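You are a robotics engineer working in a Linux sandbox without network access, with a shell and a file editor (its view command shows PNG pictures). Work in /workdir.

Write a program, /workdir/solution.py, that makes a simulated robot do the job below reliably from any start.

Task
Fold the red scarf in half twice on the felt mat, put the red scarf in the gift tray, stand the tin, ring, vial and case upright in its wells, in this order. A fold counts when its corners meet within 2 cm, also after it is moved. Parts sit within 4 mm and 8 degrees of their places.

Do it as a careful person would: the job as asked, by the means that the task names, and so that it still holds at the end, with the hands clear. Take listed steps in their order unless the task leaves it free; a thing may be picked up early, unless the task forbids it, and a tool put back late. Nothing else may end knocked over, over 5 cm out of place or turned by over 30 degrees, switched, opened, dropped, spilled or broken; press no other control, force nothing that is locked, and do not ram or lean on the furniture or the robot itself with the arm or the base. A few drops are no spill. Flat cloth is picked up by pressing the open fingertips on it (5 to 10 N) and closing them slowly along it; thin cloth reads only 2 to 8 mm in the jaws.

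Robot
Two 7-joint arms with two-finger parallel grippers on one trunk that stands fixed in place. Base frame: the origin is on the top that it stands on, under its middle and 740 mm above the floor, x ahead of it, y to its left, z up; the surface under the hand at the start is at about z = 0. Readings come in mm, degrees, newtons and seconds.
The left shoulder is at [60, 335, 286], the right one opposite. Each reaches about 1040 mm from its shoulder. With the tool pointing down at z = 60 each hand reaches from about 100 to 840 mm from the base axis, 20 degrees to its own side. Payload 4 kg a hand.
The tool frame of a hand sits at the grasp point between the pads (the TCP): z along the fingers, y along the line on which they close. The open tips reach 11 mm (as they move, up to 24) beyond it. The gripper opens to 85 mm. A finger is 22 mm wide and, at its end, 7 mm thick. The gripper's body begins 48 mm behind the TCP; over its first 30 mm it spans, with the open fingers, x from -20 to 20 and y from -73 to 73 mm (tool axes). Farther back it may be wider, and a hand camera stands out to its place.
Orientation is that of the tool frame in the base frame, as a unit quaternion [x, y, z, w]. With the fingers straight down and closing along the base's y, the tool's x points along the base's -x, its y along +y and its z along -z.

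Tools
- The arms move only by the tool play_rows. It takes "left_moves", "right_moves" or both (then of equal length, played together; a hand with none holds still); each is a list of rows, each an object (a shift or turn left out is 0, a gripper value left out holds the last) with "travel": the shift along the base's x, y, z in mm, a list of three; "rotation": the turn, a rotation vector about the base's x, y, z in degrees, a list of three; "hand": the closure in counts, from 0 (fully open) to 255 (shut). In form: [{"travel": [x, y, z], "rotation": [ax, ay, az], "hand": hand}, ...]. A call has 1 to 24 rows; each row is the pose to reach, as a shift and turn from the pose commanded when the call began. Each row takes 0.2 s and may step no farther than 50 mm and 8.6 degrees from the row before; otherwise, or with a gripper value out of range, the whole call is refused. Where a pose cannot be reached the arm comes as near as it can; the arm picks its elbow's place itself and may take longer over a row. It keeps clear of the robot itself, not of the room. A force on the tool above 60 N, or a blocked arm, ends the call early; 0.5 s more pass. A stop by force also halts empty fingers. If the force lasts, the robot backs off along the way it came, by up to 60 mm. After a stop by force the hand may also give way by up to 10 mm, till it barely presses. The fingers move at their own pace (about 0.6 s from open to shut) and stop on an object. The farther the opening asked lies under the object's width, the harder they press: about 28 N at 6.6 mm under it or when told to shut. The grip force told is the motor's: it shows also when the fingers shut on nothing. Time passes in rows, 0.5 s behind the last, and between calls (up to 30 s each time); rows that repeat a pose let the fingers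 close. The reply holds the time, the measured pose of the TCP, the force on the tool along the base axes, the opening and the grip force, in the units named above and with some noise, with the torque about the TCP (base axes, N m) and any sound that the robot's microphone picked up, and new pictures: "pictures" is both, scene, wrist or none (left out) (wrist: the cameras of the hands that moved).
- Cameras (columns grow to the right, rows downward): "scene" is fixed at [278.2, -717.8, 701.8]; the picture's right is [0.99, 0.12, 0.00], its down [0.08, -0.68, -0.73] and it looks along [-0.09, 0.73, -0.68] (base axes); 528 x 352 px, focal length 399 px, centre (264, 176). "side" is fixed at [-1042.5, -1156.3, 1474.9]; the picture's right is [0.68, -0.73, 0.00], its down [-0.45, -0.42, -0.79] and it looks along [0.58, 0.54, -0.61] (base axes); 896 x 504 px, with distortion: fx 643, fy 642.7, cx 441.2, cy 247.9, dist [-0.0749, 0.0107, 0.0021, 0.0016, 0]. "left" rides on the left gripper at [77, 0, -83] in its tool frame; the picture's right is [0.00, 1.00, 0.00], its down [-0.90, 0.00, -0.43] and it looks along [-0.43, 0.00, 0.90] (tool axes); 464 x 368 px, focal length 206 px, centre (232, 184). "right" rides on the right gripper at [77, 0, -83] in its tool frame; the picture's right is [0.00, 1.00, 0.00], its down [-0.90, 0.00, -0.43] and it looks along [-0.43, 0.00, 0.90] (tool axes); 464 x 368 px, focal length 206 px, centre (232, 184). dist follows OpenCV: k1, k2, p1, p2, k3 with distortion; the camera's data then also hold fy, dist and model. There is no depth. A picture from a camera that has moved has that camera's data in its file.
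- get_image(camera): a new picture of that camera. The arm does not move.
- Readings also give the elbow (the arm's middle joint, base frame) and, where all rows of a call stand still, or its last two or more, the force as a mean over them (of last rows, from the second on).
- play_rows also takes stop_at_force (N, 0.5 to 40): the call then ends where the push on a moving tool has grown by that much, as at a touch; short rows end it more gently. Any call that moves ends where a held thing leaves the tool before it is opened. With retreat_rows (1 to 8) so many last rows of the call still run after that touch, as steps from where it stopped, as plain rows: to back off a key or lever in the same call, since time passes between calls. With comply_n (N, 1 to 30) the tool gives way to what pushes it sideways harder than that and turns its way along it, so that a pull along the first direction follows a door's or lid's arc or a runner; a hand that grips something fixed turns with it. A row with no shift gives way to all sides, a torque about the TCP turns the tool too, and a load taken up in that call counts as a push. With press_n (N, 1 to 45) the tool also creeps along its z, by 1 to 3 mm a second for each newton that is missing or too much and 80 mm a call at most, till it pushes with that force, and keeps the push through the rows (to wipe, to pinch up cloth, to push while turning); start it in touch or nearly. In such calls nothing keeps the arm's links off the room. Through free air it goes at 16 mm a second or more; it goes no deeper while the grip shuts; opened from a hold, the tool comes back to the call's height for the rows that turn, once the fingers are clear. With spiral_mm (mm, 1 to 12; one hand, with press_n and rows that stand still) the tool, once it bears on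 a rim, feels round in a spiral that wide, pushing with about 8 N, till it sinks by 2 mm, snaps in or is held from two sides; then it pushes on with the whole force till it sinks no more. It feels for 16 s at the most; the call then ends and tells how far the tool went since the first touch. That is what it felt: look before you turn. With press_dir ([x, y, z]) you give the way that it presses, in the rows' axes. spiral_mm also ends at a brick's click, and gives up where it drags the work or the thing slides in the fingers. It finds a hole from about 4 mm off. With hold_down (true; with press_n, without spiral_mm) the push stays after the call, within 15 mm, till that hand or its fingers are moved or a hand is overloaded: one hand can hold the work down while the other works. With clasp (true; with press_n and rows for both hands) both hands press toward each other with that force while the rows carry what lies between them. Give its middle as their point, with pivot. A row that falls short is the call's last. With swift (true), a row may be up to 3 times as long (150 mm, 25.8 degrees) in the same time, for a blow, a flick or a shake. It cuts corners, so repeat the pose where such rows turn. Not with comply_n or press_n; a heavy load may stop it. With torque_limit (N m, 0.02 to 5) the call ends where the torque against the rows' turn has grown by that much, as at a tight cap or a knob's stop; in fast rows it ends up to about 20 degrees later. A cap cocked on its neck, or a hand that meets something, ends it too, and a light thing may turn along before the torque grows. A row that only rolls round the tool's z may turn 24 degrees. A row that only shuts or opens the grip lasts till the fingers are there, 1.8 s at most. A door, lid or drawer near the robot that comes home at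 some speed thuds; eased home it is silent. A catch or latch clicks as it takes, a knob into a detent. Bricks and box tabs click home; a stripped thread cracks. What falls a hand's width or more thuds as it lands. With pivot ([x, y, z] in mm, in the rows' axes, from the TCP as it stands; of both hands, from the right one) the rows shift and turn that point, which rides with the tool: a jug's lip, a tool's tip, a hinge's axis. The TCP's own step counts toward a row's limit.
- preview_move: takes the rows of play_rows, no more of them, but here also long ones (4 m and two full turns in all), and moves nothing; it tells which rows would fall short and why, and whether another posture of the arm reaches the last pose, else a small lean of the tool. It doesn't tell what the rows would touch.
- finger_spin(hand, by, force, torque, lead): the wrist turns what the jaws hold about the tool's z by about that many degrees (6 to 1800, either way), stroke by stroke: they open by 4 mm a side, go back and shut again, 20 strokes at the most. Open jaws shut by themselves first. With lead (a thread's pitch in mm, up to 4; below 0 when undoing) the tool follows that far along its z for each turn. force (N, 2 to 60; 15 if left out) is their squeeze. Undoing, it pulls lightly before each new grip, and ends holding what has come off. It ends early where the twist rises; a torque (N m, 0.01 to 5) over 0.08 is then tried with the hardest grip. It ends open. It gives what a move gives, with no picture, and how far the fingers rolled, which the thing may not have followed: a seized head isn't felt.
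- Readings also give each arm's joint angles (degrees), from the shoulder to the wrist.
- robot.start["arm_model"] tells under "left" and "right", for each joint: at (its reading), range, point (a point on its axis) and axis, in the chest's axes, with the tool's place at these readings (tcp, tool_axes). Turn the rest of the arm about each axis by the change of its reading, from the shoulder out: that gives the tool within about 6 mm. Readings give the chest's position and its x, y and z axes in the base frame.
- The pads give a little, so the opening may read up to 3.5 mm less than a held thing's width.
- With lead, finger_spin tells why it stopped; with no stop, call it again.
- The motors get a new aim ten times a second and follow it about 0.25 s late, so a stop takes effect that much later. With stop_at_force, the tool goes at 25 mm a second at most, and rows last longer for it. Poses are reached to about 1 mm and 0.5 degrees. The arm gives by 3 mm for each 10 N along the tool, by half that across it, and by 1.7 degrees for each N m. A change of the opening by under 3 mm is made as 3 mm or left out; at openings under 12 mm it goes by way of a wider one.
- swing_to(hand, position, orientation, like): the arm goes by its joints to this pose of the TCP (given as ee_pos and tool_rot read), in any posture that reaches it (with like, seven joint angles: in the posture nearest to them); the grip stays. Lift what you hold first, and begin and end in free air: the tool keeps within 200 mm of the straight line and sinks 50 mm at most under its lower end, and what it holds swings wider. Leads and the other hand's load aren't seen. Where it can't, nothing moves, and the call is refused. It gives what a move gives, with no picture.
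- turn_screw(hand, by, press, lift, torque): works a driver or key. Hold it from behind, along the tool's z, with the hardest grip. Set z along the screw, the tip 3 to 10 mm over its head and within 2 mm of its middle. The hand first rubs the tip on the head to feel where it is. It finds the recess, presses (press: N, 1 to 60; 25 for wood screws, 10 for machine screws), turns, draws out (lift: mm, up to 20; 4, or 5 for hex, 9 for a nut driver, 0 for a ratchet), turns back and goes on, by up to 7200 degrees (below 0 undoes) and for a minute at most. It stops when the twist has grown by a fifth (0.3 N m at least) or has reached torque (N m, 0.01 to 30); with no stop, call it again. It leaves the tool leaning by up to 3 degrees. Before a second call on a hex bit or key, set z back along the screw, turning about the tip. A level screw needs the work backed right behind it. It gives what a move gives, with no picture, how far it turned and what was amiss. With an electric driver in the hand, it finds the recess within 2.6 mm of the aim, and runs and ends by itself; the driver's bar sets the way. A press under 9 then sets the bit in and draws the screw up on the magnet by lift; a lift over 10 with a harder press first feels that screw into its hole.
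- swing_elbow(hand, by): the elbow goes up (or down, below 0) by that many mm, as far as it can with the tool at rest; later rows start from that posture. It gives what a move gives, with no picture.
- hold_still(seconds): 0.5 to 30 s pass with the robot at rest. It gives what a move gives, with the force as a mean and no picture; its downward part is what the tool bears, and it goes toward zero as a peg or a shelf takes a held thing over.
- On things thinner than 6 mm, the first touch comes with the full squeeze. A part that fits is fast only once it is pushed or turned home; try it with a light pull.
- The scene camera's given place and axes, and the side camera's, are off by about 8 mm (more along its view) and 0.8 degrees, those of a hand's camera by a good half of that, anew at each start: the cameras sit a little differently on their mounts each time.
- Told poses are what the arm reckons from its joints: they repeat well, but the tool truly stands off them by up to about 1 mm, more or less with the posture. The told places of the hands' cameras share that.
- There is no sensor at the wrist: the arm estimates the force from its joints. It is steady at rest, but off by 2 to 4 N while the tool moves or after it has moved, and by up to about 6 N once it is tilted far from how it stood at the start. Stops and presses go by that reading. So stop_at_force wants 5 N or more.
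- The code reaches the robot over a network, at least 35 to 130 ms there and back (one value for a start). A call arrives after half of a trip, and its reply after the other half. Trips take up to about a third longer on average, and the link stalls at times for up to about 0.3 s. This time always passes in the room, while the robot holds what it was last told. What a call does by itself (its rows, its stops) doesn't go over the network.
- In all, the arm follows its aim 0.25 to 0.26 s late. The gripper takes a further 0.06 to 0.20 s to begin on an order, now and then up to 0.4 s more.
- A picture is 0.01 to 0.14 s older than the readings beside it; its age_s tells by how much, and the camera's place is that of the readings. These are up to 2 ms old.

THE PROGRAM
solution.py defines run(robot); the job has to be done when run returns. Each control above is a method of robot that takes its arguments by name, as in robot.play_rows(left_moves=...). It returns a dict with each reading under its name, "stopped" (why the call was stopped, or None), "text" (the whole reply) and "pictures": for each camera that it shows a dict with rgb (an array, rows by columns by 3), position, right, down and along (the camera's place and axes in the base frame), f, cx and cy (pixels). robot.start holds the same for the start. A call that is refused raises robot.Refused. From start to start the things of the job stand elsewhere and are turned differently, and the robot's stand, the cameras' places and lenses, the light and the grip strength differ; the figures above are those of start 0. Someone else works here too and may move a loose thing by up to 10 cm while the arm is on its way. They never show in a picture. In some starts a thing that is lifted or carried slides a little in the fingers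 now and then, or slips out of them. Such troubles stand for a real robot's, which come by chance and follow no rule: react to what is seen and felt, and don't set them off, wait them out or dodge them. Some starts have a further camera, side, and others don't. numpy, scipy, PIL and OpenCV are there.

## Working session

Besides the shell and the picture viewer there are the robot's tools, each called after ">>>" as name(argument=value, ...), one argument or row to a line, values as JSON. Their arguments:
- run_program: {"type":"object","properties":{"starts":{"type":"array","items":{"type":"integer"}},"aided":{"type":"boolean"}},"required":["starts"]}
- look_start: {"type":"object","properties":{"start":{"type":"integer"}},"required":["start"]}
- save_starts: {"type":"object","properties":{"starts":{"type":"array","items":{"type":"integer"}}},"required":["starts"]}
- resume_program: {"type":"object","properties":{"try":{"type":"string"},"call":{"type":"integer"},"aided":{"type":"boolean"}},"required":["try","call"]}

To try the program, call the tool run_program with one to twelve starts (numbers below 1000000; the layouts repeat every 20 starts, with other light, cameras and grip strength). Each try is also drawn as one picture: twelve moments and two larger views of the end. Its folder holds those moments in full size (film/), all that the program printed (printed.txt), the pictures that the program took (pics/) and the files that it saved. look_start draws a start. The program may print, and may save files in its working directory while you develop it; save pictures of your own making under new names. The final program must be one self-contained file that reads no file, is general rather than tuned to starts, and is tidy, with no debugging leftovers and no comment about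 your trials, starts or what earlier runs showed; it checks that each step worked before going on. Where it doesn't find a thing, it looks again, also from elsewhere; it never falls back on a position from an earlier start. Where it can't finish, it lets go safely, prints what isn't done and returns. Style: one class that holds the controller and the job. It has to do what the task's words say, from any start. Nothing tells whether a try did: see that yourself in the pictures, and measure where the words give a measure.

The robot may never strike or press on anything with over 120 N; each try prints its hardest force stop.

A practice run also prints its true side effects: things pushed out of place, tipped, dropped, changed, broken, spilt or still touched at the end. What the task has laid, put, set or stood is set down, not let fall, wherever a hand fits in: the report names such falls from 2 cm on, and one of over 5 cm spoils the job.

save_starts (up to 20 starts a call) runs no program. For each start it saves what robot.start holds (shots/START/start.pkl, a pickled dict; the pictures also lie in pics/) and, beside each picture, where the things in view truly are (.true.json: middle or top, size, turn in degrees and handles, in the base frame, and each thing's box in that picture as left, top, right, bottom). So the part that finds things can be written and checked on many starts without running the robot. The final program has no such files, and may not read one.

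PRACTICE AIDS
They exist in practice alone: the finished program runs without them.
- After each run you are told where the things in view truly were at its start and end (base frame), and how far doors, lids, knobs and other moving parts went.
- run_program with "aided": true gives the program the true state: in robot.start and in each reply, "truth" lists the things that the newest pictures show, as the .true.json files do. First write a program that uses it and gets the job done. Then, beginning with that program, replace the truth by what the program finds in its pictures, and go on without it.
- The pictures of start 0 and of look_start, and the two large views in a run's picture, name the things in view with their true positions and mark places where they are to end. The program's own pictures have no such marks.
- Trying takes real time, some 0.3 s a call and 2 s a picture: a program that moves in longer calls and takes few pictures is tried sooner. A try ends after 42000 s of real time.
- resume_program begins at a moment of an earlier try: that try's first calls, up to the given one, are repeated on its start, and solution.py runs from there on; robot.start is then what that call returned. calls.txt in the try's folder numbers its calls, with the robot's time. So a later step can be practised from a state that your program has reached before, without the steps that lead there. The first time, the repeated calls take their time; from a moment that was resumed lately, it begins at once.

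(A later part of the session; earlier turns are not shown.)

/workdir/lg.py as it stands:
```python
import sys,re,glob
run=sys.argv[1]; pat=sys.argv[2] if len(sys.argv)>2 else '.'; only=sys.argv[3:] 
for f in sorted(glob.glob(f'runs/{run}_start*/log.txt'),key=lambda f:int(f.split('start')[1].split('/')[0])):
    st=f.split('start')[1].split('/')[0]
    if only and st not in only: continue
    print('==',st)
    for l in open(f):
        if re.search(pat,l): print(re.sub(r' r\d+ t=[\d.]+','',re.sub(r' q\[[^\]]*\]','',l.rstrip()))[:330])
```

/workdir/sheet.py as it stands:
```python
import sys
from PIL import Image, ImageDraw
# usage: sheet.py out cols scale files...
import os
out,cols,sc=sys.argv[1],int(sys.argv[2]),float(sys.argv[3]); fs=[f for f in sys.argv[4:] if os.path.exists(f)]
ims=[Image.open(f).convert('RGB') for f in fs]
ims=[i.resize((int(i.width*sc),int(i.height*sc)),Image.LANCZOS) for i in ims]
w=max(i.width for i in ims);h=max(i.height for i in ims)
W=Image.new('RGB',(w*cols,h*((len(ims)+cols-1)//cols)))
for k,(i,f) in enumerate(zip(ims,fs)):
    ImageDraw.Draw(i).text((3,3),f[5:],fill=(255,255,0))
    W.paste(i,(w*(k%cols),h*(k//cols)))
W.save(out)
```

```bash
cd /workdir; cat dev/p2_vision.py; ls runs/209_start1003/pics | head -80 | tr '\n' ' '; echo; ls runs/209_start1001/pics | tr '\n' ' '
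```

```text
    # ------------------------------------------------------------------ pictures

    @staticmethod
    def develop(picture):
        """A view: the picture's tones and the camera as the arm tells it."""
        rgb = np.asarray(picture["rgb"], np.float32)
        logs = np.log(cv2.GaussianBlur(rgb, (0, 0), 0.6) + 6)
        return {"tones": np.dstack([logs.mean(2), logs[..., 0] - logs[..., 1], logs[..., 2] - logs[..., 1]]),
                "redness": rgb[..., 0] - rgb[..., 1],
                "told": (np.array(picture["position"], float),
                         np.array([picture[k] for k in ("right", "down", "along")], float).T),
                "f": picture["f"], "centre": np.array([picture["cx"], picture["cy"]]) - 0.5}

    @staticmethod
    def mounted(view, mount):
        """The view with its camera corrected by a shift and a turn on its mount."""
        eye, axes = view["told"]
        return dict(view, eye=eye + axes @ mount[:3], axes=axes @ Rot.from_rotvec(np.radians(mount[3:])).as_matrix())

    def look(self, side):
        view = self.develop(self.rows({side: [{}]}, pictures="wrist")["pictures"][side])
        if side not in self.cast:
            self.learn_cast(side, view)
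        view["tones"] -= self.cast.get(side, 0.0)
        return self.mounted(view, self.mount[side])

    def learn_cast(self, side, view):
        """Takes the colour cast of a camera and the light from the felt round the scarf, once that shows."""
        scarf = self.cloth(view)
        felt = cv2.dilate(scarf, np.ones((25, 25), np.uint8)) > cv2.dilate(scarf, np.ones((9, 9), np.uint8))
        if scarf.sum() > 3000:
            self.cast[side] = (np.median(view["tones"][felt], 0) - FELT) * (RED + BLUE)

    @staticmethod
    def project(view, points):
        local = (points - view["eye"]) @ view["axes"]
        return view["f"] * local[..., :2] / np.maximum(local[..., 2:], 1e-3) + view["centre"]

    @staticmethod
    def ground(view, pixels, z):
        """Where the rays through these pixels meet the level z; rays that do not go down end far away."""
        rays = np.c_[(pixels - view["centre"]) / view["f"], np.ones(len(pixels))] @ view["axes"].T
        return view["eye"][:2] + rays[:, :2] * (z - view["eye"][2]) / np.minimum(rays[:, 2:], -1e-3)

    @staticmethod
    def sample(image, pixels):
        """Values between the pixels; NaN outside the picture."""
        if image.ndim == 3:
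            return np.stack([Job.sample(image[..., k], pixels) for k in range(3)], -1)
        return map_coordinates(image, [pixels[..., 1], pixels[..., 0]], order=1, cval=np.nan)

    @staticmethod
    def heading(angle):
        return np.array([np.cos(np.radians(angle)), np.sin(np.radians(angle))])

    @staticmethod
    def bearing(vector):
        return float(np.degrees(np.arctan2(vector[1], vector[0])))

    @staticmethod
    def turned(vectors, angle):
        c, s = Job.heading(angle)
        return np.asarray(vectors, float) @ np.array([[c, s], [-s, c]])

    # ------------------------------------------------------------------ seeing the scarf

    @staticmethod
    def cloth(view):
        """Mask of the largest red patch, with the dots of its pattern filled."""
        tones = view["tones"]
        red = ((tones[..., 1] > 0.65) & (tones[..., 2] > -0.25)).astype(np.uint8)
        red = cv2.morphologyEx(red, cv2.MORPH_CLOSE, np.ones((9, 9), np.uint8))
        patches = cv2.findContours(red, cv2.RETR_EXTERNAL, cv2.CHAIN_APPROX_NONE)[0]
        mask = np.zeros_like(red)
        if patches:
            cv2.drawContours(mask, [max(patches, key=cv2.contourArea)], 0, 1, -1)
        return mask

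    def hem(self, view):
        """Pixels, to a fraction, at which the scarf borders on the mat."""
        contours = cv2.findContours(self.cloth(view), cv2.RETR_EXTERNAL, cv2.CHAIN_APPROX_NONE)[0]
        if not contours or len(contours[0]) < 40:
            return np.empty((0, 2))
        border = contours[0][:, 0].astype(float)
        along = np.roll(border, -4, 0) - np.roll(border, 4, 0)
        outward = np.c_[-along[:, 1], along[:, 0]] / np.maximum(np.linalg.norm(along, axis=1), 1e-6)[:, None]
        probes = border[:, None] + np.arange(-3, 3.01, 0.5)[:, None] * outward[:, None]
        redness, tones = self.sample(view["redness"], probes), self.sample(view["tones"], probes)
        inner, outer = redness[:, :3].max(1), redness[:, -1]
        on_mat = ((tones[:, -1, 0] > tones[:, 0, 0] - 0.35) & (tones[:, -1, 1] < 0.25) & (tones[:, -1, 2] > -0.35)
                  & (inner - outer > 20))
        share = np.clip((redness - outer[:, None]) / np.maximum(inner - outer, 1)[:, None], 0, 1)
        return (border + (0.5 * share[:, 3:].sum(1) - 1.75)[:, None] * outward)[on_mat]

    def flat_scarf(self, views):
        """Rough middle and angle of the flat scarf, or None unless all of it shows."""
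        points = np.vstack([self.ground(v, self.hem(v), MAT) for v in views]).astype(np.float32)
        if len(points) < 100:
            return None
        middle, size, angle = cv2.minAreaRect(points)
        if np.abs(np.array(size) - SCARF).max() > 30:
            return None
        return np.r_[middle, (angle + 45) % 90 - 45]

    def calibrate(self, views, square):
        """Finds the camera's mount and the scarf's square that agree best with its hem in all views."""
        hems = [self.hem(v)[::2] for v in views]

        def misfit(x):
            points = np.vstack([self.ground(self.mounted(v, x[:6]), h, MAT) for v, h in zip(views, hems)])
            return np.r_[np.abs(self.turned(points - x[6:8], -x[8])).max(1) - x[9] / 2, x[:3] / 5, x[3:6] / 0.5]

        rough = least_squares(misfit, np.r_[np.zeros(6), square, SCARF], loss="soft_l1", f_scale=5)
        fine = least_squares(misfit, rough.x, loss="cauchy", f_scale=0.6)
        errors = np.split(np.abs(fine.fun[:-6]), np.cumsum([len(h) for h in hems])[:-1])
        return fine.x[:6], fine.x[6:9], max(np.percentile(e, 70) for e in errors if len(e))

    # ------------------------------------------------------------------ seeing rigid things
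    # A thing is drawn as edge points: place, direction, and the mix of tones that rises by 1 to the right of it.

    @staticmethod
    def arc(radius, z, rise, middle=(0.0, 0.0), toward=0.0, span=360.0, count=32):
        angles = np.radians(toward + ((np.arange(count) + 0.5) / count - 0.5) * span)
        c, s = np.cos(angles), np.sin(angles)
        return np.c_[middle[0] + radius * c, middle[1] + radius * s, np.full(count, z), -s, c, np.zeros(count),
                     np.tile(rise, (count, 1))]

    @staticmethod
    def stroke(start, end, rise, count=8):
        start, span = np.array(start, float), np.subtract(end, start)
        return np.c_[start + np.linspace(0.14, 0.86, count)[:, None] * span,
                     np.tile(np.r_[span / np.linalg.norm(span), rise], (count, 1))]

    def flanks(self, radius, height, toward, rise):
        """The two sides of an upright cylinder that is seen from this bearing; the tones rise inward."""
        flank = radius * self.heading(toward + 90)
        return np.vstack([self.stroke(np.r_[flank, height], np.r_[flank, 0], rise, 6),
                          self.stroke(np.r_[-flank, 0], np.r_[-flank, height], rise, 6)])

    def square(self, side, z, rises, middle=(0.0, 0.0)):
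        corners = [np.r_[self.heading(90 * k - 45) * side / 2 ** 0.5 + middle, z] for k in range(5)]
        return np.vstack([self.stroke(a, b, rise, 10) for a, b, rise in zip(corners, corners[1:], rises)])

    def drawing(self, name, eye):
        """The edges of a thing, in its own frame, that a camera at eye sees."""
        if name == "tin":
            return np.vstack([self.arc(24.1, 25.0, -BLUE / 0.13 - LIGHT / 0.3), self.arc(20.5, 25.0, -RED / 0.08)])
        near = self.bearing(eye)
        if name == "ring":
            return np.vstack([self.arc(10.55, 26.3, LIGHT / 0.3, count=24), self.flanks(16.2, 25, near, (RED - BLUE) / 0.1),
                              self.arc(15.2, 1.0, (BLUE - RED) / 0.15, toward=near, span=170, count=12),
                              self.arc(16.2, 25.0, (BLUE - RED) / 0.08, toward=near + 180, span=170, count=6)])
        if name == "vial":
            return np.vstack([self.arc(8.6, 31.3, (-RED - 0.2 * LIGHT) / 0.2, toward=near, span=130, count=16),
                              self.arc(9.85, 41.4, -LIGHT / 0.15, toward=near, span=170, count=12),
                              self.flanks(11.1, 30, near, -(RED + 0.2 * LIGHT) / 0.15)])
        if name == "case":
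            walls = [eye[:2] @ self.heading(90 * k) > 22 + 0.05 * eye[2] for k in range(4)]
            return self.square(44.0, 29.0, [-LIGHT / 0.3 if shows else (RED - BLUE) / 0.35 for shows in walls])
        edges = [self.stroke((106, 41.4, INSERT_TOP), (-106, 41.4, INSERT_TOP), (LIGHT - RED) / 0.3, 24)]
        for part, (width, _, place) in PARTS.items():
            if part in self.done:
                seat = np.r_[place, 0, WELL_FLOOR, np.zeros(6)]
                edges.append(self.drawing(part, eye - seat[:3]) + seat)
            elif part in self.handled:
                continue
            elif part == "case":
                edges.append(self.square(width + 2, INSERT_TOP, [LIGHT / 0.12] * 4, (place, 0)))
            else:
                edges.append(self.arc(width / 2 + 1, INSERT_TOP, LIGHT / 0.12, (place, 0)))
        return np.vstack(edges)

    @staticmethod
    def attitude(pose):
        return Rot.from_euler("zyx", pose[:2:-1], degrees=True)

    def seen_edges(self, view, name, pose):
        return self.drawing(name, self.attitude(pose).inv().apply(view["eye"] - pose[:3]))

    def imaged(self, view, edges, pose):
        """Pixels of the edge points of a thing at this pose, and the normals there."""
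        turn = self.attitude(pose).as_matrix().T
        points = edges[:, :3] @ turn + pose[:3]
        pixels = self.project(view, points)
        along = self.project(view, points + 0.5 * edges[:, 3:6] @ turn) - pixels
        return pixels, np.c_[-along[:, 1], along[:, 0]] / np.maximum(np.linalg.norm(along, axis=1), 1e-9)[:, None]

    def contrast(self, view, edges, pixels, normals):
        step = self.sample(view["tones"], pixels + normals) - self.sample(view["tones"], pixels - normals)
        return np.nan_to_num((step * edges[:, 6:]).sum(-1))

    def snap(self, view, name, pose, reach):
        """Slides a thing's drawing over the picture by up to reach pixels; gives the best pose and its support."""
        edges = self.seen_edges(view, name, pose)
        pixels, normals = self.imaged(view, edges, pose)
        grid = np.arange(-reach, reach + 0.1, max(1.0, reach / 8))
        shifts = np.stack(np.meshgrid(grid, grid), -1).reshape(-1, 2)
        support = np.clip(self.contrast(view, edges, pixels + shifts[:, None], normals), -1, 1).mean(1)
        level = pose[2] + edges[:, 2].mean()
        anchor = self.project(view, np.r_[pose[:2], level])
        place = self.ground(view, anchor + shifts[[support.argmax()]], level)[0]
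        return np.r_[place, pose[2:]], support.max()

    def fit(self, views, name, pose, free=None, reaches=(4, 2)):
        """Draws a thing onto the nearest edges in the views; gives its pose and the share of it that shows."""
        pose = np.array(pose, float)
        free = list(free or ((0, 1, 5) if name in ("case", "insert") else (0, 1)))
        for reach in reaches:
            matches = []
            for view in views:
                edges = self.seen_edges(view, name, pose)
                pixels, normals = self.imaged(view, edges, pose)
                steps = np.arange(-reach - 0.5, reach + 0.51, 0.5)
                rise = self.contrast(view, edges, pixels + steps[:, None, None] * normals, normals)
                best = (rise * np.exp(-0.5 * (steps[:, None] / reach) ** 2))[1:-1].argmax(0) + 1
                before, peak, after = (rise[best + k, np.arange(len(best))] for k in (-1, 0, 1))
                nudge = np.clip(0.25 * (after - before) / np.maximum(2 * peak - before - after, 1e-6), -0.5, 0.5)
                matches.append((view, edges, pixels + (steps[best] + nudge)[:, None] * normals, normals,
                                np.sqrt(np.clip(peak, 0, 1))))

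            def misfit(change, start=pose, matches=matches):
                trial = start.copy()
                trial[free] += change
                return np.concatenate([((self.imaged(v, e, trial)[0] - found) * n).sum(1) * weight
                                       for v, e, found, n, weight in matches] + [change / 100])

            pose[free] += least_squares(misfit, np.zeros(len(free)), loss="cauchy", f_scale=reach / 5).x
        rises = [self.contrast(v, e, *self.imaged(v, e, pose)) for v, e, *_ in matches]
        return pose, float(np.clip(np.concatenate(rises), -1, 1).mean())

    def find_insert(self, view):
        """Pose of the purple insert, its y toward the tray's bay, or None."""
        tones = view["tones"]
        purple = ((tones[..., 1] > 0.17) & (tones[..., 1] < 0.55) & (tones[..., 2] > 0.11)).astype(np.uint8)
        purple = cv2.morphologyEx(purple, cv2.MORPH_OPEN, np.ones((3, 3), np.uint8))
        for patch in cv2.findContours(purple, cv2.RETR_EXTERNAL, cv2.CHAIN_APPROX_NONE)[0]:
            points = self.ground(view, patch[:, 0].astype(float), INSERT_TOP).astype(np.float32)
            middle, size, angle = cv2.minAreaRect(points)
            if 180 < max(size) < 230 and 50 < min(size) < 100:
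                angle += 90 * (size[1] > size[0])
                starts = [self.snap(view, "insert", np.r_[middle, 0, 0, 0, (a + 180) % 360 - 180], 8)[0]
                          for a in (angle, angle + 180)]
                pose, support = max((self.fit([view], "insert", p) for p in starts), key=lambda found: found[1])
                if support > 0.35:
                    return pose
        return None

    def in_tray_frame(self, points):
        return self.turned(points[..., :2] - self.insert[:2], -self.insert[5])

    def could_stand(self, place, z):
        """Whether a part could stand here: raised in the tray, else round it and clear of the robot's posts."""
        x, y = self.in_tray_frame(place)
        if z > 0:
            return abs(x) < 104 and -40 < y < 250
        return (abs(x) < 450 and -300 < y < 260 and not (abs(x) < 115 and -50 < y < 262)
                and min(np.linalg.norm(place - post[:2]) for post in (self.chest, self.shoulder["right"])) > 60)

    def blobs(self, view, name, level):
        """Places, on this level, of the patches that have a part's colour and size; the clearest first."""
        tone, size, _, reds, blues = CUES[name]
        size *= view["f"] / (view["eye"][2] - level)
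        cue = (view["tones"] @ tone).astype(np.float32)
        peaks = cv2.GaussianBlur(cue, (0, 0), 0.5 * size) - cv2.GaussianBlur(cue, (0, 0), 1.2 * size)
        _, red, blue = cv2.split(cv2.GaussianBlur(view["tones"], (0, 0), 1.0))
        tinted = (reds[0] < red) & (red < reds[1]) & (blues[0] < blue) & (blue < blues[1])
        rows, columns = np.nonzero((peaks == maximum_filter(peaks, 7)) & (peaks > 0.02) & tinted)
        return self.ground(view, np.c_[columns, rows][np.argsort(-peaks[rows, columns])].astype(float), level)

    def find_part(self, view, name, z, allowed):
        """Pose and support of the likeliest upright part with its foot at z, at the places that are allowed."""
        level = z + CUES[name][2]
        reach = round(12 * view["f"] / (view["eye"][2] - level))
        yaws = range(0, 90, 10) if name == "case" else (0,)
        places = [place for place in self.blobs(view, name, level) if self.could_stand(place, z) and allowed(place)]
        starts = [self.snap(view, name, np.r_[place, z, 0, 0, yaw], reach)
                  for place in places[:36 // len(yaws)] for yaw in yaws]
        fits = [self.fit([view], name, pose) for pose, _ in sorted(starts, key=lambda start: -start[1])[:3]]
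        return max(fits, key=lambda found: found[1], default=(None, 0.0))
000_left.json 000_left.png 000_right.json 000_right.png 000_scene.json 000_scene.png 000_side.json 000_side.png 009_left.json 009_left.png 010_right.json 010_right.png 013_left.json 013_left.png 016_left.json 016_left.png 018_left.json 018_left.png 021_left.json 021_left.png 025_right.json 025_right.png 027_right.json 027_right.png 030_right.json 030_right.png 032_right.json 032_right.png 043_left.json 043_left.png 044_right.json 044_right.png 055_left.json 055_left.png 068_right.json 068_right.png 083_right.json 083_right.png 093_right.json 093_right.png 119_right.json 119_right.png 122_right.json 122_right.png 124_right.json 124_right.png 127_right.json 127_right.png 130_right.json 130_right.png 132_right.json 132_right.png 135_right.json 135_right.png 138_right.json 138_right.png 140_right.json 140_right.png 142_right.json 142_right.png 145_right.json 145_right.png 147_right.json 147_right.png 152_right.json 152_right.png 164_right.json 164_right.png 166_right.json 166_right.png 169_right.json 169_right.png 171_right.json 171_right.png 177_right.json 177_right.png 181_right.json 181_right.png 189_right.json 189_right.png 
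000_left.json 000_left.png 000_right.json 000_right.png 000_scene.json 000_scene.png 000_side.json 000_side.png 009_left.json 009_left.png 010_right.json 010_right.png 013_left.json 013_left.png 016_left.json 016_left.png 018_left.json 018_left.png 021_left.json 021_left.png 025_right.json 025_right.png 027_right.json 027_right.png 030_right.json 030_right.png 033_right.json 033_right.png 044_left.json 044_left.png 045_right.json 045_right.png 057_right.json 057_right.png 071_right.json 071_right.png 081_right.json 081_right.png 108_right.json 108_right.png 110_right.json 110_right.png 113_right.json 113_right.png 116_right.json 116_right.png 119_right.json 119_right.png 121_right.json 121_right.png 126_right.json 126_right.png 131_right.json 131_right.png 139_right.json 139_right.png 141_right.json 141_right.png 144_right.json 144_right.png 146_right.json 146_right.png 152_right.json 152_right.png 159_right.json 159_right.png 162_right.json 162_right.png 165_right.json 165_right.png 168_right.json 168_right.png 170_right.json 170_right.png 172_right.json 172_right.png 175_right.json 175_right.png 177_right.json 177_right.png 179_right.json 179_right.png 183_right.json 183_right.png 185_right.json 185_right.png 187_right.json 187_right.png 189_right.json 189_right.png 191_right.json 191_right.png 194_right.json 194_right.png 197_right.json 197_right.png 199_right.json 199_right.png 201_right.json 201_right.png 203_right.json 203_right.png 206_right.json 206_right.png 208_right.json 208_right.png 211_right.json 211_right.png 213_right.json 213_right.png 215_right.json 215_right.png 218_right.json 218_right.png 220_right.json 220_right.png 222_right.json 222_right.png 225_right.json 225_right.png 227_right.json 227_right.png 229_right.json 229_right.png 232_right.json 232_right.png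 234_right.json 234_right.png 236_right.json 236_right.png 240_right.json 240_right.png 242_right.json 242_right.png 244_right.json 244_right.png 246_right.json 246_right.png 248_right.json 248_right.png 250_right.json 250_right.png 254_right.json 254_right.png 256_right.json 256_right.png 258_right.json 258_right.png 260_right.json 260_right.png 262_right.json 262_right.png 264_right.json 264_right.png 268_right.json 268_right.png 270_right.json 270_right.png 272_right.json 272_right.png 274_right.json 274_right.png 276_right.json 276_right.png 278_right.json 278_right.png 282_right.json 282_right.png 284_right.json 284_right.png 286_right.json 286_right.png 288_right.json 288_right.png 290_right.json 290_right.png 292_right.json 292_right.png 296_right.json 296_right.png 298_right.json 298_right.png 300_right.json 300_right.png 302_right.json 302_right.png 304_right.json 304_right.png 306_right.json 306_right.png 309_right.json 309_right.png 311_right.json 311_right.png 314_right.json 314_right.png 316_right.json 316_right.png 318_right.json 318_right.png 320_right.json 320_right.png 323_right.json 323_right.png 325_right.json 325_right.png 327_right.json 327_right.png 330_right.json 330_right.png 332_right.json 332_right.png 334_right.json 334_right.png 337_right.json 337_right.png 339_right.json 339_right.png 341_right.json 341_right.png 343_right.json 343_right.png 345_right.json 345_right.png 348_right.json 348_right.png 351_right.json 351_right.png 353_right.json 353_right.png 355_right.json 355_right.png 357_right.json 357_right.png 359_right.json 359_right.png 364_right.json 364_right.png 369_right.json 369_right.png 371_right.json 371_right.png 373_right.json 373_right.png 375_right.json 375_right.png 377_right.json 377_right.png 380_right.json 380_right.png 383_right.json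 383_right.png 385_right.json 385_right.png 387_right.json 387_right.png 389_right.json 389_right.png 391_right.json 391_right.png 393_right.json 393_right.png 396_right.json 396_right.png 398_right.json 398_right.png 401_right.json 401_right.png 403_right.json 403_right.png 405_right.json 405_right.png 407_right.json 407_right.png 410_right.json 410_right.png 412_right.json 412_right.png 414_right.json 414_right.png 416_right.json 416_right.png 418_right.json 418_right.png 421_right.json 421_right.png 424_right.json 424_right.png 426_right.json 426_right.png 428_right.json 428_right.png 430_right.json 430_right.png 432_right.json 432_right.png 434_right.json 434_right.png 437_right.json 437_right.png 439_right.json 439_right.png 441_right.json 441_right.png 443_right.json 443_right.png 446_right.json 446_right.png 450_right.json 450_right.png 455_right.json 455_right.png 457_right.json 457_right.png 459_right.json 459_right.png 461_right.json 461_right.png 464_right.json 464_right.png 466_right.json 466_right.png 469_right.json 469_right.png 471_right.json 471_right.png 473_right.json 473_right.png 475_right.json 475_right.png 477_right.json 477_right.png 479_right.json 479_right.png 482_right.json 482_right.png 484_right.json 484_right.png 486_right.json 486_right.png 488_right.json 488_right.png 491_right.json 491_right.png 493_right.json 493_right.png 
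```

```bash
cd /workdir; P=runs/209_start1003/pics; python3 sheet.py t1.png 3 1.0 $P/043_left.png $P/055_left.png $P/068_right.png $P/083_right.png $P/093_right.png $P/119_right.png; P=runs/209_start1001/pics; python3 sheet.py t2.png 3 1.0 $P/108_right.png $P/144_right.png $P/146_right.png $P/152_right.png $P/159_right.png $P/162_right.png; sed -n 140,165p runs/209_start1001/calls.txt | cut -c1-200; sed -n 40,70p runs/209_start1003/calls.txt | cut -c1-160
```

```text
140 265.0 s play_rows
141 265.7 s play_rows
142 267.8 s play_rows
143 268.5 s play_rows
144 271.5 s play_rows
145 272.3 s play_rows
146 275.1 s play_rows
147 275.9 s play_rows
148 281.0 s play_rows
149 281.7 s play_rows
150 283.0 s play_rows
151 286.3 s play_rows
152 287.9 s play_rows
153 289.2 s play_rows
154 290.0 s play_rows
155 292.1 s play_rows
156 292.9 s play_rows
157 295.6 s play_rows
158 296.3 s play_rows
159 298.8 s play_rows
160 299.6 s play_rows
161 303.0 s play_rows
162 303.7 s play_rows
163 304.9 s play_rows
164 307.7 s play_rows
165 308.5 s play_rows
40 85.6 s play_rows
41 87.0 s play_rows
42 88.3 s play_rows
43 89.5 s play_rows
44 90.3 s play_rows
45 92.1 s play_rows
46 93.1 s play_rows
47 97.0 s play_rows
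48 98.6 s play_rows
49 100.2 s play_rows
50 104.0 s play_rows
51 105.2 s play_rows
52 106.3 s play_rows
53 109.6 s play_rows
54 110.4 s play_rows
55 113.0 s play_rows
56 118.5 s play_rows
57 121.5 s play_rows
58 122.5 s play_rows
59 123.5 s play_rows
60 124.5 s play_rows
61 125.7 s play_rows
62 126.5 s play_rows
63 131.9 s play_rows
64 132.7 s play_rows
65 135.3 s play_rows
66 136.2 s play_rows
67 138.8 s play_rows
68 141.2 s play_rows
69 142.6 s play_rows
70 144.0 s play_rows
```

View /workdir/t1.png

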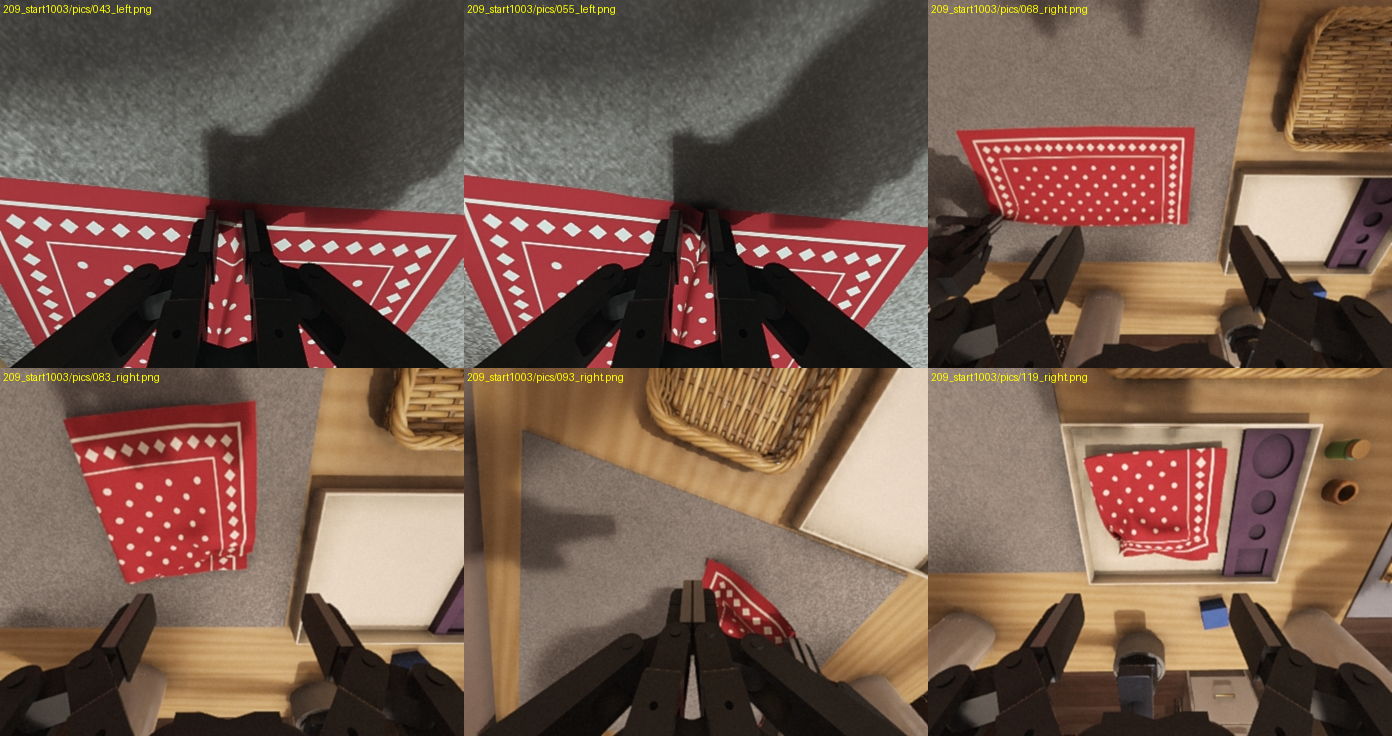

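View /workdir/t2.png

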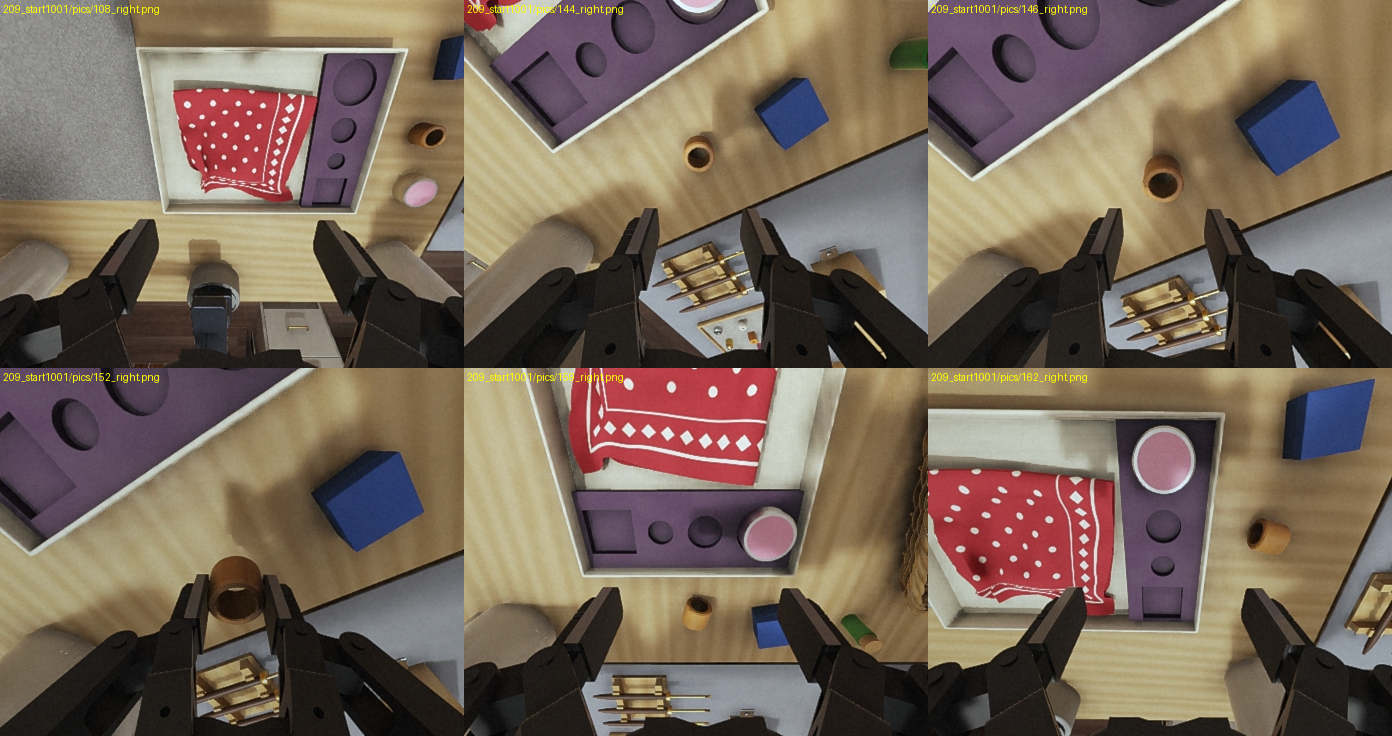

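```bash
cd /workdir; cat cl.sh; cat dev/wrap.py; cat dev/cloth_wrapper.py; sh cl.sh 206 | cut -c1-220 | head -90
```

```text
python3 lg.py $1 '^R (var|ridge|pinch|lay1|flip|lifted|held|laid|combed|patted|bay|tray|FAIL)' | sed 's/ op 0.*//; s/^R //; s/RuntimeError: //; s/ g \[.*//' | awk '/^==/{printf "\n%s",$2; next} /^(var|pinch|lay1)/{$1=""; printf "%s;",$0; next} /^ridge/{printf " %s%s",substr($2,1,1),$3; next} /^bay/{printf " %s",$0; next} {printf "\n   %s",$0}'; echo
"""Logging subclass for practice runs; the truth is only written down, never used."""
import os,time,pickle,sys,traceback,numpy as np
from PIL import Image
import core
from core import *
_f=open('log.txt','w')
def log(*a): _f.write(' '.join(str(x) for x in a)+'\n'); _f.flush()
import re
START=int((re.findall(r'start(\d+)',os.getcwd()) or [0])[-1])
def ri(v): return str(np.round(np.array(v,float)).astype(int).tolist()).replace(' ','')
def r1(v): return str(np.round(np.array(v,float),1).tolist()).replace(' ','')
NAMES=dict(tin='hair pin tin',ring='wooden scarf ring',vial='glitter vial',case='brooch case')
SKIP={'call','rows','follow','move','press','grip','travel','round_shoulder','swing','rise','view_from','look','carry_cloth','carry','<listcomp>','<dictcomp>','<genexpr>'}
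class W(Job):
    n=0
    def __init__(s,robot):
        super().__init__(robot); s.truth={}; s.note(robot.start); s.last={}
    def note(s,o):
        for x in o.get('truth',[]) or []: s.truth[x['name']+('_top' if 'top' in x else '')]=dict(x,n=s.n)
    def tag(s):
        f=sys._getframe(2)
        while f.f_code.co_name in SKIP: f=f.f_back
        return f.f_code.co_name
    def call(s,name,**k):
        t=time.time(); s.n+=1; tag=s.tag()
        try: o=super().call(name,**k)
        except s.robot.Refused as e:
            log(f'[{s.n} {tag} {name}] REFUSED',e); raise
        line=f"[{s.n} {tag} {name.replace('play_rows','')}] r{time.time()-t:.0f} t={o.get('clock')}"
        for h in SIDES:
            if h+'_moves' in k or k.get('hand')==h: line+=f" {h[0]}{r1(o[h+'_ee_pos'])} F{ri(o[h+'_contact_force'])} w{o[h+'_width']} g{o[h+'_grip_force']:.0f} q{ri(o[h+'_joint angles'])}"
        s.note(o)
        for x in o.get('truth',[]) or []:
            if x['name']=='red scarf': d=f" S{ri(x['own_corners'])} top{x['top_z']:.0f} op{x['lies_open']}"
            elif x['name'] in NAMES.values() or (x['name']=='gift tray' and 'centre' in x): d=f" {x['name'].split()[-1]}{ri(x['centre'])}y{x['yaw']:.0f}t{x['tilt']:.0f}"
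            else: continue
            if s.last.get(x['name'])!=d: line+=d; s.last[x['name']]=d
        log(line,*[l for l in o['text'].split('\n') if not l.startswith(('clock','left_','right_','chest','left joints allow','right joints allow','left mean','right mean','picture'))])
        for cam,p in (o.get('pictures') or {}).items():
            f=f'v{s.n:03d}_{tag}_{cam}'; Image.fromarray(np.asarray(p['rgb'],np.uint8)).save(f+'.png')
            pickle.dump({**{a:b for a,b in p.items() if a!='rgb'},'ee':o.get(cam+'_ee_pos'),'rot':o.get(cam+'_tool_rot'),'w':o.get(cam+'_width'),'truth':s.truth,'mount':s.mount.get(cam),'cast':s.cast.get(cam),'insert':s.insert,'done':list(s.done),'handled':set(s.handled)},open(f+'.pkl','wb'))
        return o
    def corners(s): return np.array(s.truth['red scarf']['own_corners']) if 'red scarf' in s.truth else None
    def spread(s,name,ref=None):
        C=s.corners()
        if C is None: return
        t=s.truth['red scarf']; D=max(np.linalg.norm(C[i]-C[j]) for i in range(4) for j in range(i))
        log('R',name,ri(C[:,:2]-(C[:,:2].mean(0) if ref is None else ref)),'z',ri(C[:,2]),'max',round(D),'top',round(t['top_z']),'op',t['lies_open'])
    def study_scarf(s,side,views):
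        super().study_scarf(side,views); log('R scarf',side,r1(s.scarf[side]),'mount',r1(s.mount[side]))
    def ridge(s,h,o):
        r=super().ridge(h,o); log('R ridge',h,round(r,1),s.width(h)); return r
    def pinch(s,spots,*a):
        log('R var',s.strength['left'],s.strength['right']); super().pinch(spots,*a); log('R pinch',[s.width(h) for h in spots],'g',[s.now[h+'_grip_force'] for h in spots])
    def intool(s,name):
        C=s.corners()
        if C is None: return
        T=s.ori('right').inv().apply(C-s.pos('right')); D=max(np.linalg.norm(C[i]-C[j]) for i in range(4) for j in range(i))
        log('R',name,ri(T[:,[0,2]]),'max',round(D),'w',s.width('left'),s.width('right'),'mid',ri(np.array(s.truth['red scarf']['centre'])-(s.pos('left')+s.pos('right'))/2))
    def open_edge(s,*a):
        r=super().open_edge(*a); s.spread('flip '+ri(r[1]),r[0]); s.c=r[0]; return r
    def red_share(s,*a):
        r=super().red_share(*a); s.spread(f'lifted {r:.2f} w{s.width("left")}',s.c); return r
    def take_corners(s,*a):
        super().take_corners(*a); s.intool('held')
    def release(s,*a):
        s.intool('laid'); super().release(*a)
    def pat(s,*a):
        s.spread('combed'); super().pat(*a)
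    def smooth(s,*a):
        s.spread('patted'); super().smooth(*a)
    def report_bay(s,x,y): log('R bay',ri([x.min(),x.max(),y.min()-BAY,y.max()-BAY]))
    def cloth_only(s):
        try:
            s.survey(); O,a=s.fold_once(); s.stow_scarf(s.fold_again(O,a),a)
        except (RuntimeError,s.robot.Refused) as e: s.let_go(); print(e)
    def fold_once(s):
        O,a=super().fold_once(); C=s.corners()
        if C is not None: log('R lay1',ri(C[:,0]-O[0]),'d',ri((C[0]-C[3])[:2]),ri((C[1]-C[2])[:2]))
        return O,a
    def flip_shift(s,far,near,*a):
        r=super().flip_shift(far,near,*a); log('R seen',r1(far),r1(near),'shift',r1(r)); return r
    def stow_scarf(s,*a):
        try: super().stow_scarf(*a)
        finally: s.spread('tray')
    def study_wells(s):
        v=super().study_wells(); tr=s.truth.get('gift tray'); out=[]
        for name in PARTS:
            t=s.truth.get(NAMES[name])
            if t and tr and name in s.handled: out.append(f"{name}{'+' if name in s.done else '-'}{ri(np.array(t['centre'])-np.r_[tr['centre'][:2]+s.turned([PARTS[name][2],-107],tr['yaw']+90),8+PARTS[name][1]/2])}t{t['tilt']:.0f}")
        log('R wells',r1(s.insert[[0,1,5]]),*out); return v
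    def plan(s,name,*a):
        r=super().plan(name,*a); log('R plan',name,ri(a[0][:2]),ri(r)); return r
    def report(s,name,expected,pose,support):
        t=s.truth.get(NAMES[name])
        log('R',sys._getframe(1).f_code.co_name,name,'seen',r1((pose-expected)[:3]) if pose is not None else None,round(support,2),*(['true',r1(np.array(t['centre'])-[0,0,PARTS[name][1]/2]-expected[:3]),'tilt',t['tilt']] if t else []))
    def let_go(s):
        log('R FAIL',traceback.format_exc().strip().split('\n')[-1]); super().let_go()
    def parts_only(s):
        try:
            s.survey(); s.stand_parts()
            s.rise('right',220.)
        except (RuntimeError,s.robot.Refused) as e: s.let_go(); print(e)
import sys; sys.path.insert(0,'/workdir/dev')
from wrap import *
def run(robot): W(robot).cloth_only()

160 33.3 35.4; l6.1 r4.9 [1.7, 1.7]; [148,160,161,160] d [-12,7] [-1,6];
   flip [-176,-2] [[-1,1],[-5,16],[-5,10],[-1,7]] z [4,3,3,4] max 16 top 24
   lifted 0.00 w2.0 [[-7,11],[-6,13],[-7,6],[-13,12]] z [12,10,13,13] max 8 top 111
   held [[29,12],[24,14],[30,6],[21,10]] max 12 w 2.0 2.0 mid [-20,64,-37]
   laid [[24,10],[16,11],[24,7],[19,10]] max 23 w 2.0 2.0 mid [54,-4,-24]
   combed [[7,-8],[-7,6],[-4,-2],[3,4]] z [30,13,21,24] max 26 top 40
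   patted [[0,-6],[-2,3],[0,-1],[2,4]] z [27,4,19,18] max 25 top 40 bay [-89,79,-91,90]
   tray [[-6,-6],[2,2],[0,0],[4,5]] z [10,4,8,8] max 14 top 38
   FAIL the parts do not stay in their wells
162 17.5 18.6; l6.9 r5.7 [1.7, 1.7]; [160,161,161,162] d [-2,4] [0,4];
   flip [-176,-3] [[-1,2],[-1,18],[-1,14],[-9,0]] z [5,3,4,5] max 20 top 28
   lifted 0.00 w1.9 [[-7,12],[-2,15],[-5,11],[-17,8]] z [17,11,16,20] max 19 top 112
   held [[25,8],[29,10],[29,5],[17,3]] max 13 w 1.9 1.9 mid [-19,61,-38]
   laid [[26,9],[28,11],[29,5],[16,3]] max 15 w 1.9 1.9 mid [49,-6,-22]
   combed [[7,-4],[-4,-2],[-5,-3],[1,9]] z [24,16,23,28] max 17 top 45
   patted [[6,-5],[-1,-2],[-5,-3],[-1,9]] z [29,14,15,21] max 18 top 44 bay [-94,76,-108,78]
   tray [[-1,-3],[4,-3],[0,-5],[-4,10]] z [23,4,5,14] max 20 top 42
163 16.2 16.1; l7.9 r5.8 [1.4, 1.4]; [155,146,150,160] d [-5,4] [-4,4];
   flip [-174,-1] [[0,0],[-7,15],[-4,11],[0,9]] z [5,3,4,4] max 17 top 27
   lifted 0.00 w2.5 [[-3,6],[-14,9],[-13,4],[-9,9]] z [15,17,18,16] max 12 top 115
   held [[28,1],[18,6],[20,1],[22,4]] max 12 w 2.5 2.5 mid [-18,63,-32]
   laid [[27,0],[18,6],[18,1],[22,6]] max 11 w 2.5 2.2 mid [54,0,-25]
   combed [[0,-5],[-4,5],[-1,1],[4,-2]] z [24,9,22,20] max 18 top 43
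   patted [[0,-6],[-2,4],[-2,2],[4,-1]] z [16,4,5,6] max 16 top 43 bay [-77,85,-96,86]
   tray [[-3,-5],[0,4],[-1,2],[4,-1]] z [7,5,6,6] max 10 top 43
164 16.7 16.4; l8.5 r2.9 [1.8, 1.8]; [147,161,159,158] d [-11,10] [2,10];
   flip [-171,-2] [[-3,0],[-5,19],[-10,7],[0,11]] z [4,3,4,4] max 19 top 27
   lifted 0.00 w2.1 [[-5,15],[1,20],[-5,7],[-7,20]] z [18,14,21,16] max 16 top 100
   held [[24,4],[26,3],[23,-9],[24,9]] max 18 w 2.1 2.1 mid [-23,55,-35]
   laid [[20,6],[26,4],[20,-9],[21,8]] max 17 w 2.1 2.4 mid [44,-2,-22]
   combed [[9,0],[-6,-2],[-13,2],[11,0]] z [21,10,22,19] max 24 top 45
   patted [[8,1],[-4,-2],[-14,2],[10,0]] z [19,9,19,17] max 24 top 44 bay [-92,69,-96,84]
   tray [[-4,4],[2,-4],[-8,0],[10,0]] z [13,6,7,6] max 19 top 41
166 16.6 16.8; l2.9 r3.8 [1.5, 1.5]; [159,160,162,165] d [-6,6] [-2,6];
   flip [-173,-1] [[-2,1],[0,16],[1,10],[-1,4]] z [4,3,4,4] max 15 top 27
   lifted 0.02 w2.0 [[-15,0],[-8,12],[-10,4],[-17,0]] z [7,3,5,7] max 16 top 98
   held [[23,4],[30,14],[32,9],[22,3]] max 17 w 2.0 2.0 mid [-15,65,-37]
   laid [[26,5],[29,18],[32,8],[20,3]] max 21 w 2.0 2.0 mid [59,-4,-24]
   combed [[7,-1],[-1,-1],[-3,-3],[-3,5]] z [32,12,21,22] max 22 top 42
   patted [[4,-2],[2,-1],[-2,-3],[-2,6]] z [26,11,16,18] max 15 top 42 bay [-69,93,-89,91]
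   tray [[1,-1],[2,0],[-1,-3],[-1,5]] z [17,9,11,13] max 8 top 40
167 24.6 25.8; l5.1 r4.7 [1.7, 1.7]; [160,161,161,163] d [-3,5] [0,5];
   flip [-180,-5] [[2,3],[-5,17],[-6,12],[-5,1]] z [4,3,3,4] max 16 top 27
   lifted 0.00 w2.1 [[-10,2],[-10,10],[-20,0],[-19,-1]] z [9,9,19,19] max 17 top 123
   held [[32,8],[23,15],[21,5],[22,4]] max 12 w 2.1 2.1 mid [-19,64,-38]
   laid [[32,8],[23,15],[20,6],[21,5]] max 14 w 2.1 2.1 mid [59,-3,-24]
   combed [[2,-8],[4,0],[-4,4],[-4,4]] z [20,15,20,20] max 13 top 40
   patted [[1,-7],[6,0],[-4,4],[-3,4]] z [18,12,16,16] max 12 top 40 bay [-79,85,-95,90]
   tray [[-2,-4],[8,-2],[-2,2],[-4,2]] z [11,6,4,7] max 13 top 38
170 18.1 20.8; l5.7 r5.0 [1.5, 1.5]; [160,161,159,163] d [-3,5] [2,5];
   flip [-173,-3] [[1,2],[0,20],[-2,14],[-7,0]] z [4,3,4,3] max 21 top 28
   lifted 0.00 w2.0 [[-4,11],[2,20],[-5,14],[-12,8]] z [12,9,12,16] max 20 top 108
   held [[29,5],[24,11],[27,6],[23,4]] max 11 w 2.0 2.0 mid [-17,62,-38]
   laid [[27,5],[15,11],[26,8],[22,6]] max 18 w 2.0 2.0 mid [56,-3,-24]
   combed [[10,-10],[-6,6],[-2,0],[-2,4]] z [16,15,22,23] max 22 top 39
   patted [[10,-9],[-5,5],[-2,0],[-2,3]] z [13,9,18,18] max 21 top 39 bay [-76,81,-96,84]
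   tray [[6,-4],[-3,5],[-1,-2],[-1,2]] z [9,4,10,10] max 14 top 40
171 19.8 18.5; l3.8 r5.7 [1.5, 1.5]; [159,154,158,161] d [-2,3] [-4,3];
   flip [-172,1] [[1,2],[0,16],[1,12],[-12,-2]] z [3,3,4,3] max 22 top 26
   lifted 0.00 w2.1 [[-6,7],[-2,14],[-3,10],[-15,4]] z [17,13,16,20] max 18 top 106
   held [[26,0],[20,7],[30,4],[19,-2]] max 13 w 2.1 2.1 mid [-18,62,-33]
   laid [[25,1],[15,7],[29,4],[17,-2]] max 16 w 2.1 2.1 mid [53,-4,-23]
   combed [[8,-7],[-5,7],[0,-4],[-2,5]] z [23,20,26,27] max 19 top 39
   patted [[8,-8],[-4,6],[-1,-4],[-2,6]] z [19,13,19,20] max 19 top 39 bay [-79,86,-97,86]
   tray [[8,-2],[-4,2],[-2,-6],[-2,6]] z [10,4,6,7] max 14 top 39
174 25.1 25.0; l6.1 r6.0 [1.6, 1.6]; [149,147,154,154] d [-5,4] [-7,5];
   flip [-177,-7] [[0,1],[-11,7],[-8,2],[-9,-1]] z [4,3,4,4] max 13 top 29
   lifted 0.00 w2.0 [[-5,9],[-10,5],[-7,1],[-13,6]] z [17,17,21,21] max 9 top 106
   held [[27,3],[18,6],[31,-2],[24,3]] max 19 w 2.0 2.0 mid [-20,60,-35]
   laid [[28,4],[25,6],[28,-3],[23,3]] max 11 w 2.0 2.0 mid [49,-1,-21]
   combed [[10,-6],[-3,2],[-7,-2],[1,4]] z [21,19,29,27] max 19 top 41
   patted [[10,-6],[-2,3],[-8,-2],[0,5]] z [20,15,24,23] max 18 top 41 bay [-88,74,-88,91]
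   tray [[13,-3],[-1,1],[-11,-1],[-2,4]] z [6,4,5,7] max 24 top 38
176 25.3 25.0; l5.3 r6.6 [1.5, 1.5]; [160,159,161,159] d [1,3] [-2,3];
   flip [-179,-3] [[2,1],[-3,16],[-2,13],[0,7]] z [4,3,4,4] max 16 top 27
   lifted 0.05 w2.0 [[-13,3],[-24,-1],[-24,-4],[-22,4]] z [11,20,21,19] max 16 top 113
   held [[33,7],[23,1],[22,-3],[22,5]] max 15 w 2.0 2.0 mid [-16,60,-36]
   laid [[31,8],[22,1],[20,-2],[22,5]] max 15 w 2.0 2.0 mid [52,1,-24]
   combed [[11,-9],[-5,1],[-9,7],[4,0]] z [19,4,4,16] max 30 top 43
   patted [[9,-9],[-5,1],[-9,7],[4,1]] z [18,4,4,14] max 28 top 43 bay [-88,73,-93,91]
   tray [[4,-6],[-1,0],[-6,6],[3,0]] z [9,5,7,6] max 15 top 41
178 20.5 21.5; l6.0 r4.4 [1.7, 1.7]; [159,159,157,162] d [-3,5] [2,6];
   flip [-173,3] [[1,1],[0,23],[-3,17],[0,6]] z [3,3,3,3] max 22 top 26
   lifted 0.00 w2.0 [[-7,6],[-3,20],[-9,13],[-12,7]] z [8,3,7,11] max 18 top 109
   held [[33,10],[30,19],[33,16],[26,8]] max 12 w 2.0 2.0 mid [-17,64,-37]
   laid [[30,8],[29,19],[32,15],[20,10]] max 14 w 2.0 2.0 mid [54,-2,-25]
   combed [[-1,-3],[3,-1],[1,-3],[-3,8]] z [22,14,18,20] max 12 top 37
   patted [[-2,-3],[4,-1],[2,-3],[-3,8]] z [21,13,14,18] max 13 top 36 bay [-83,86,-89,95]
   tray [[-10,3],[8,-3],[5,-4],[-2,4]] z [7,4,4,7] max 19 top 36
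```

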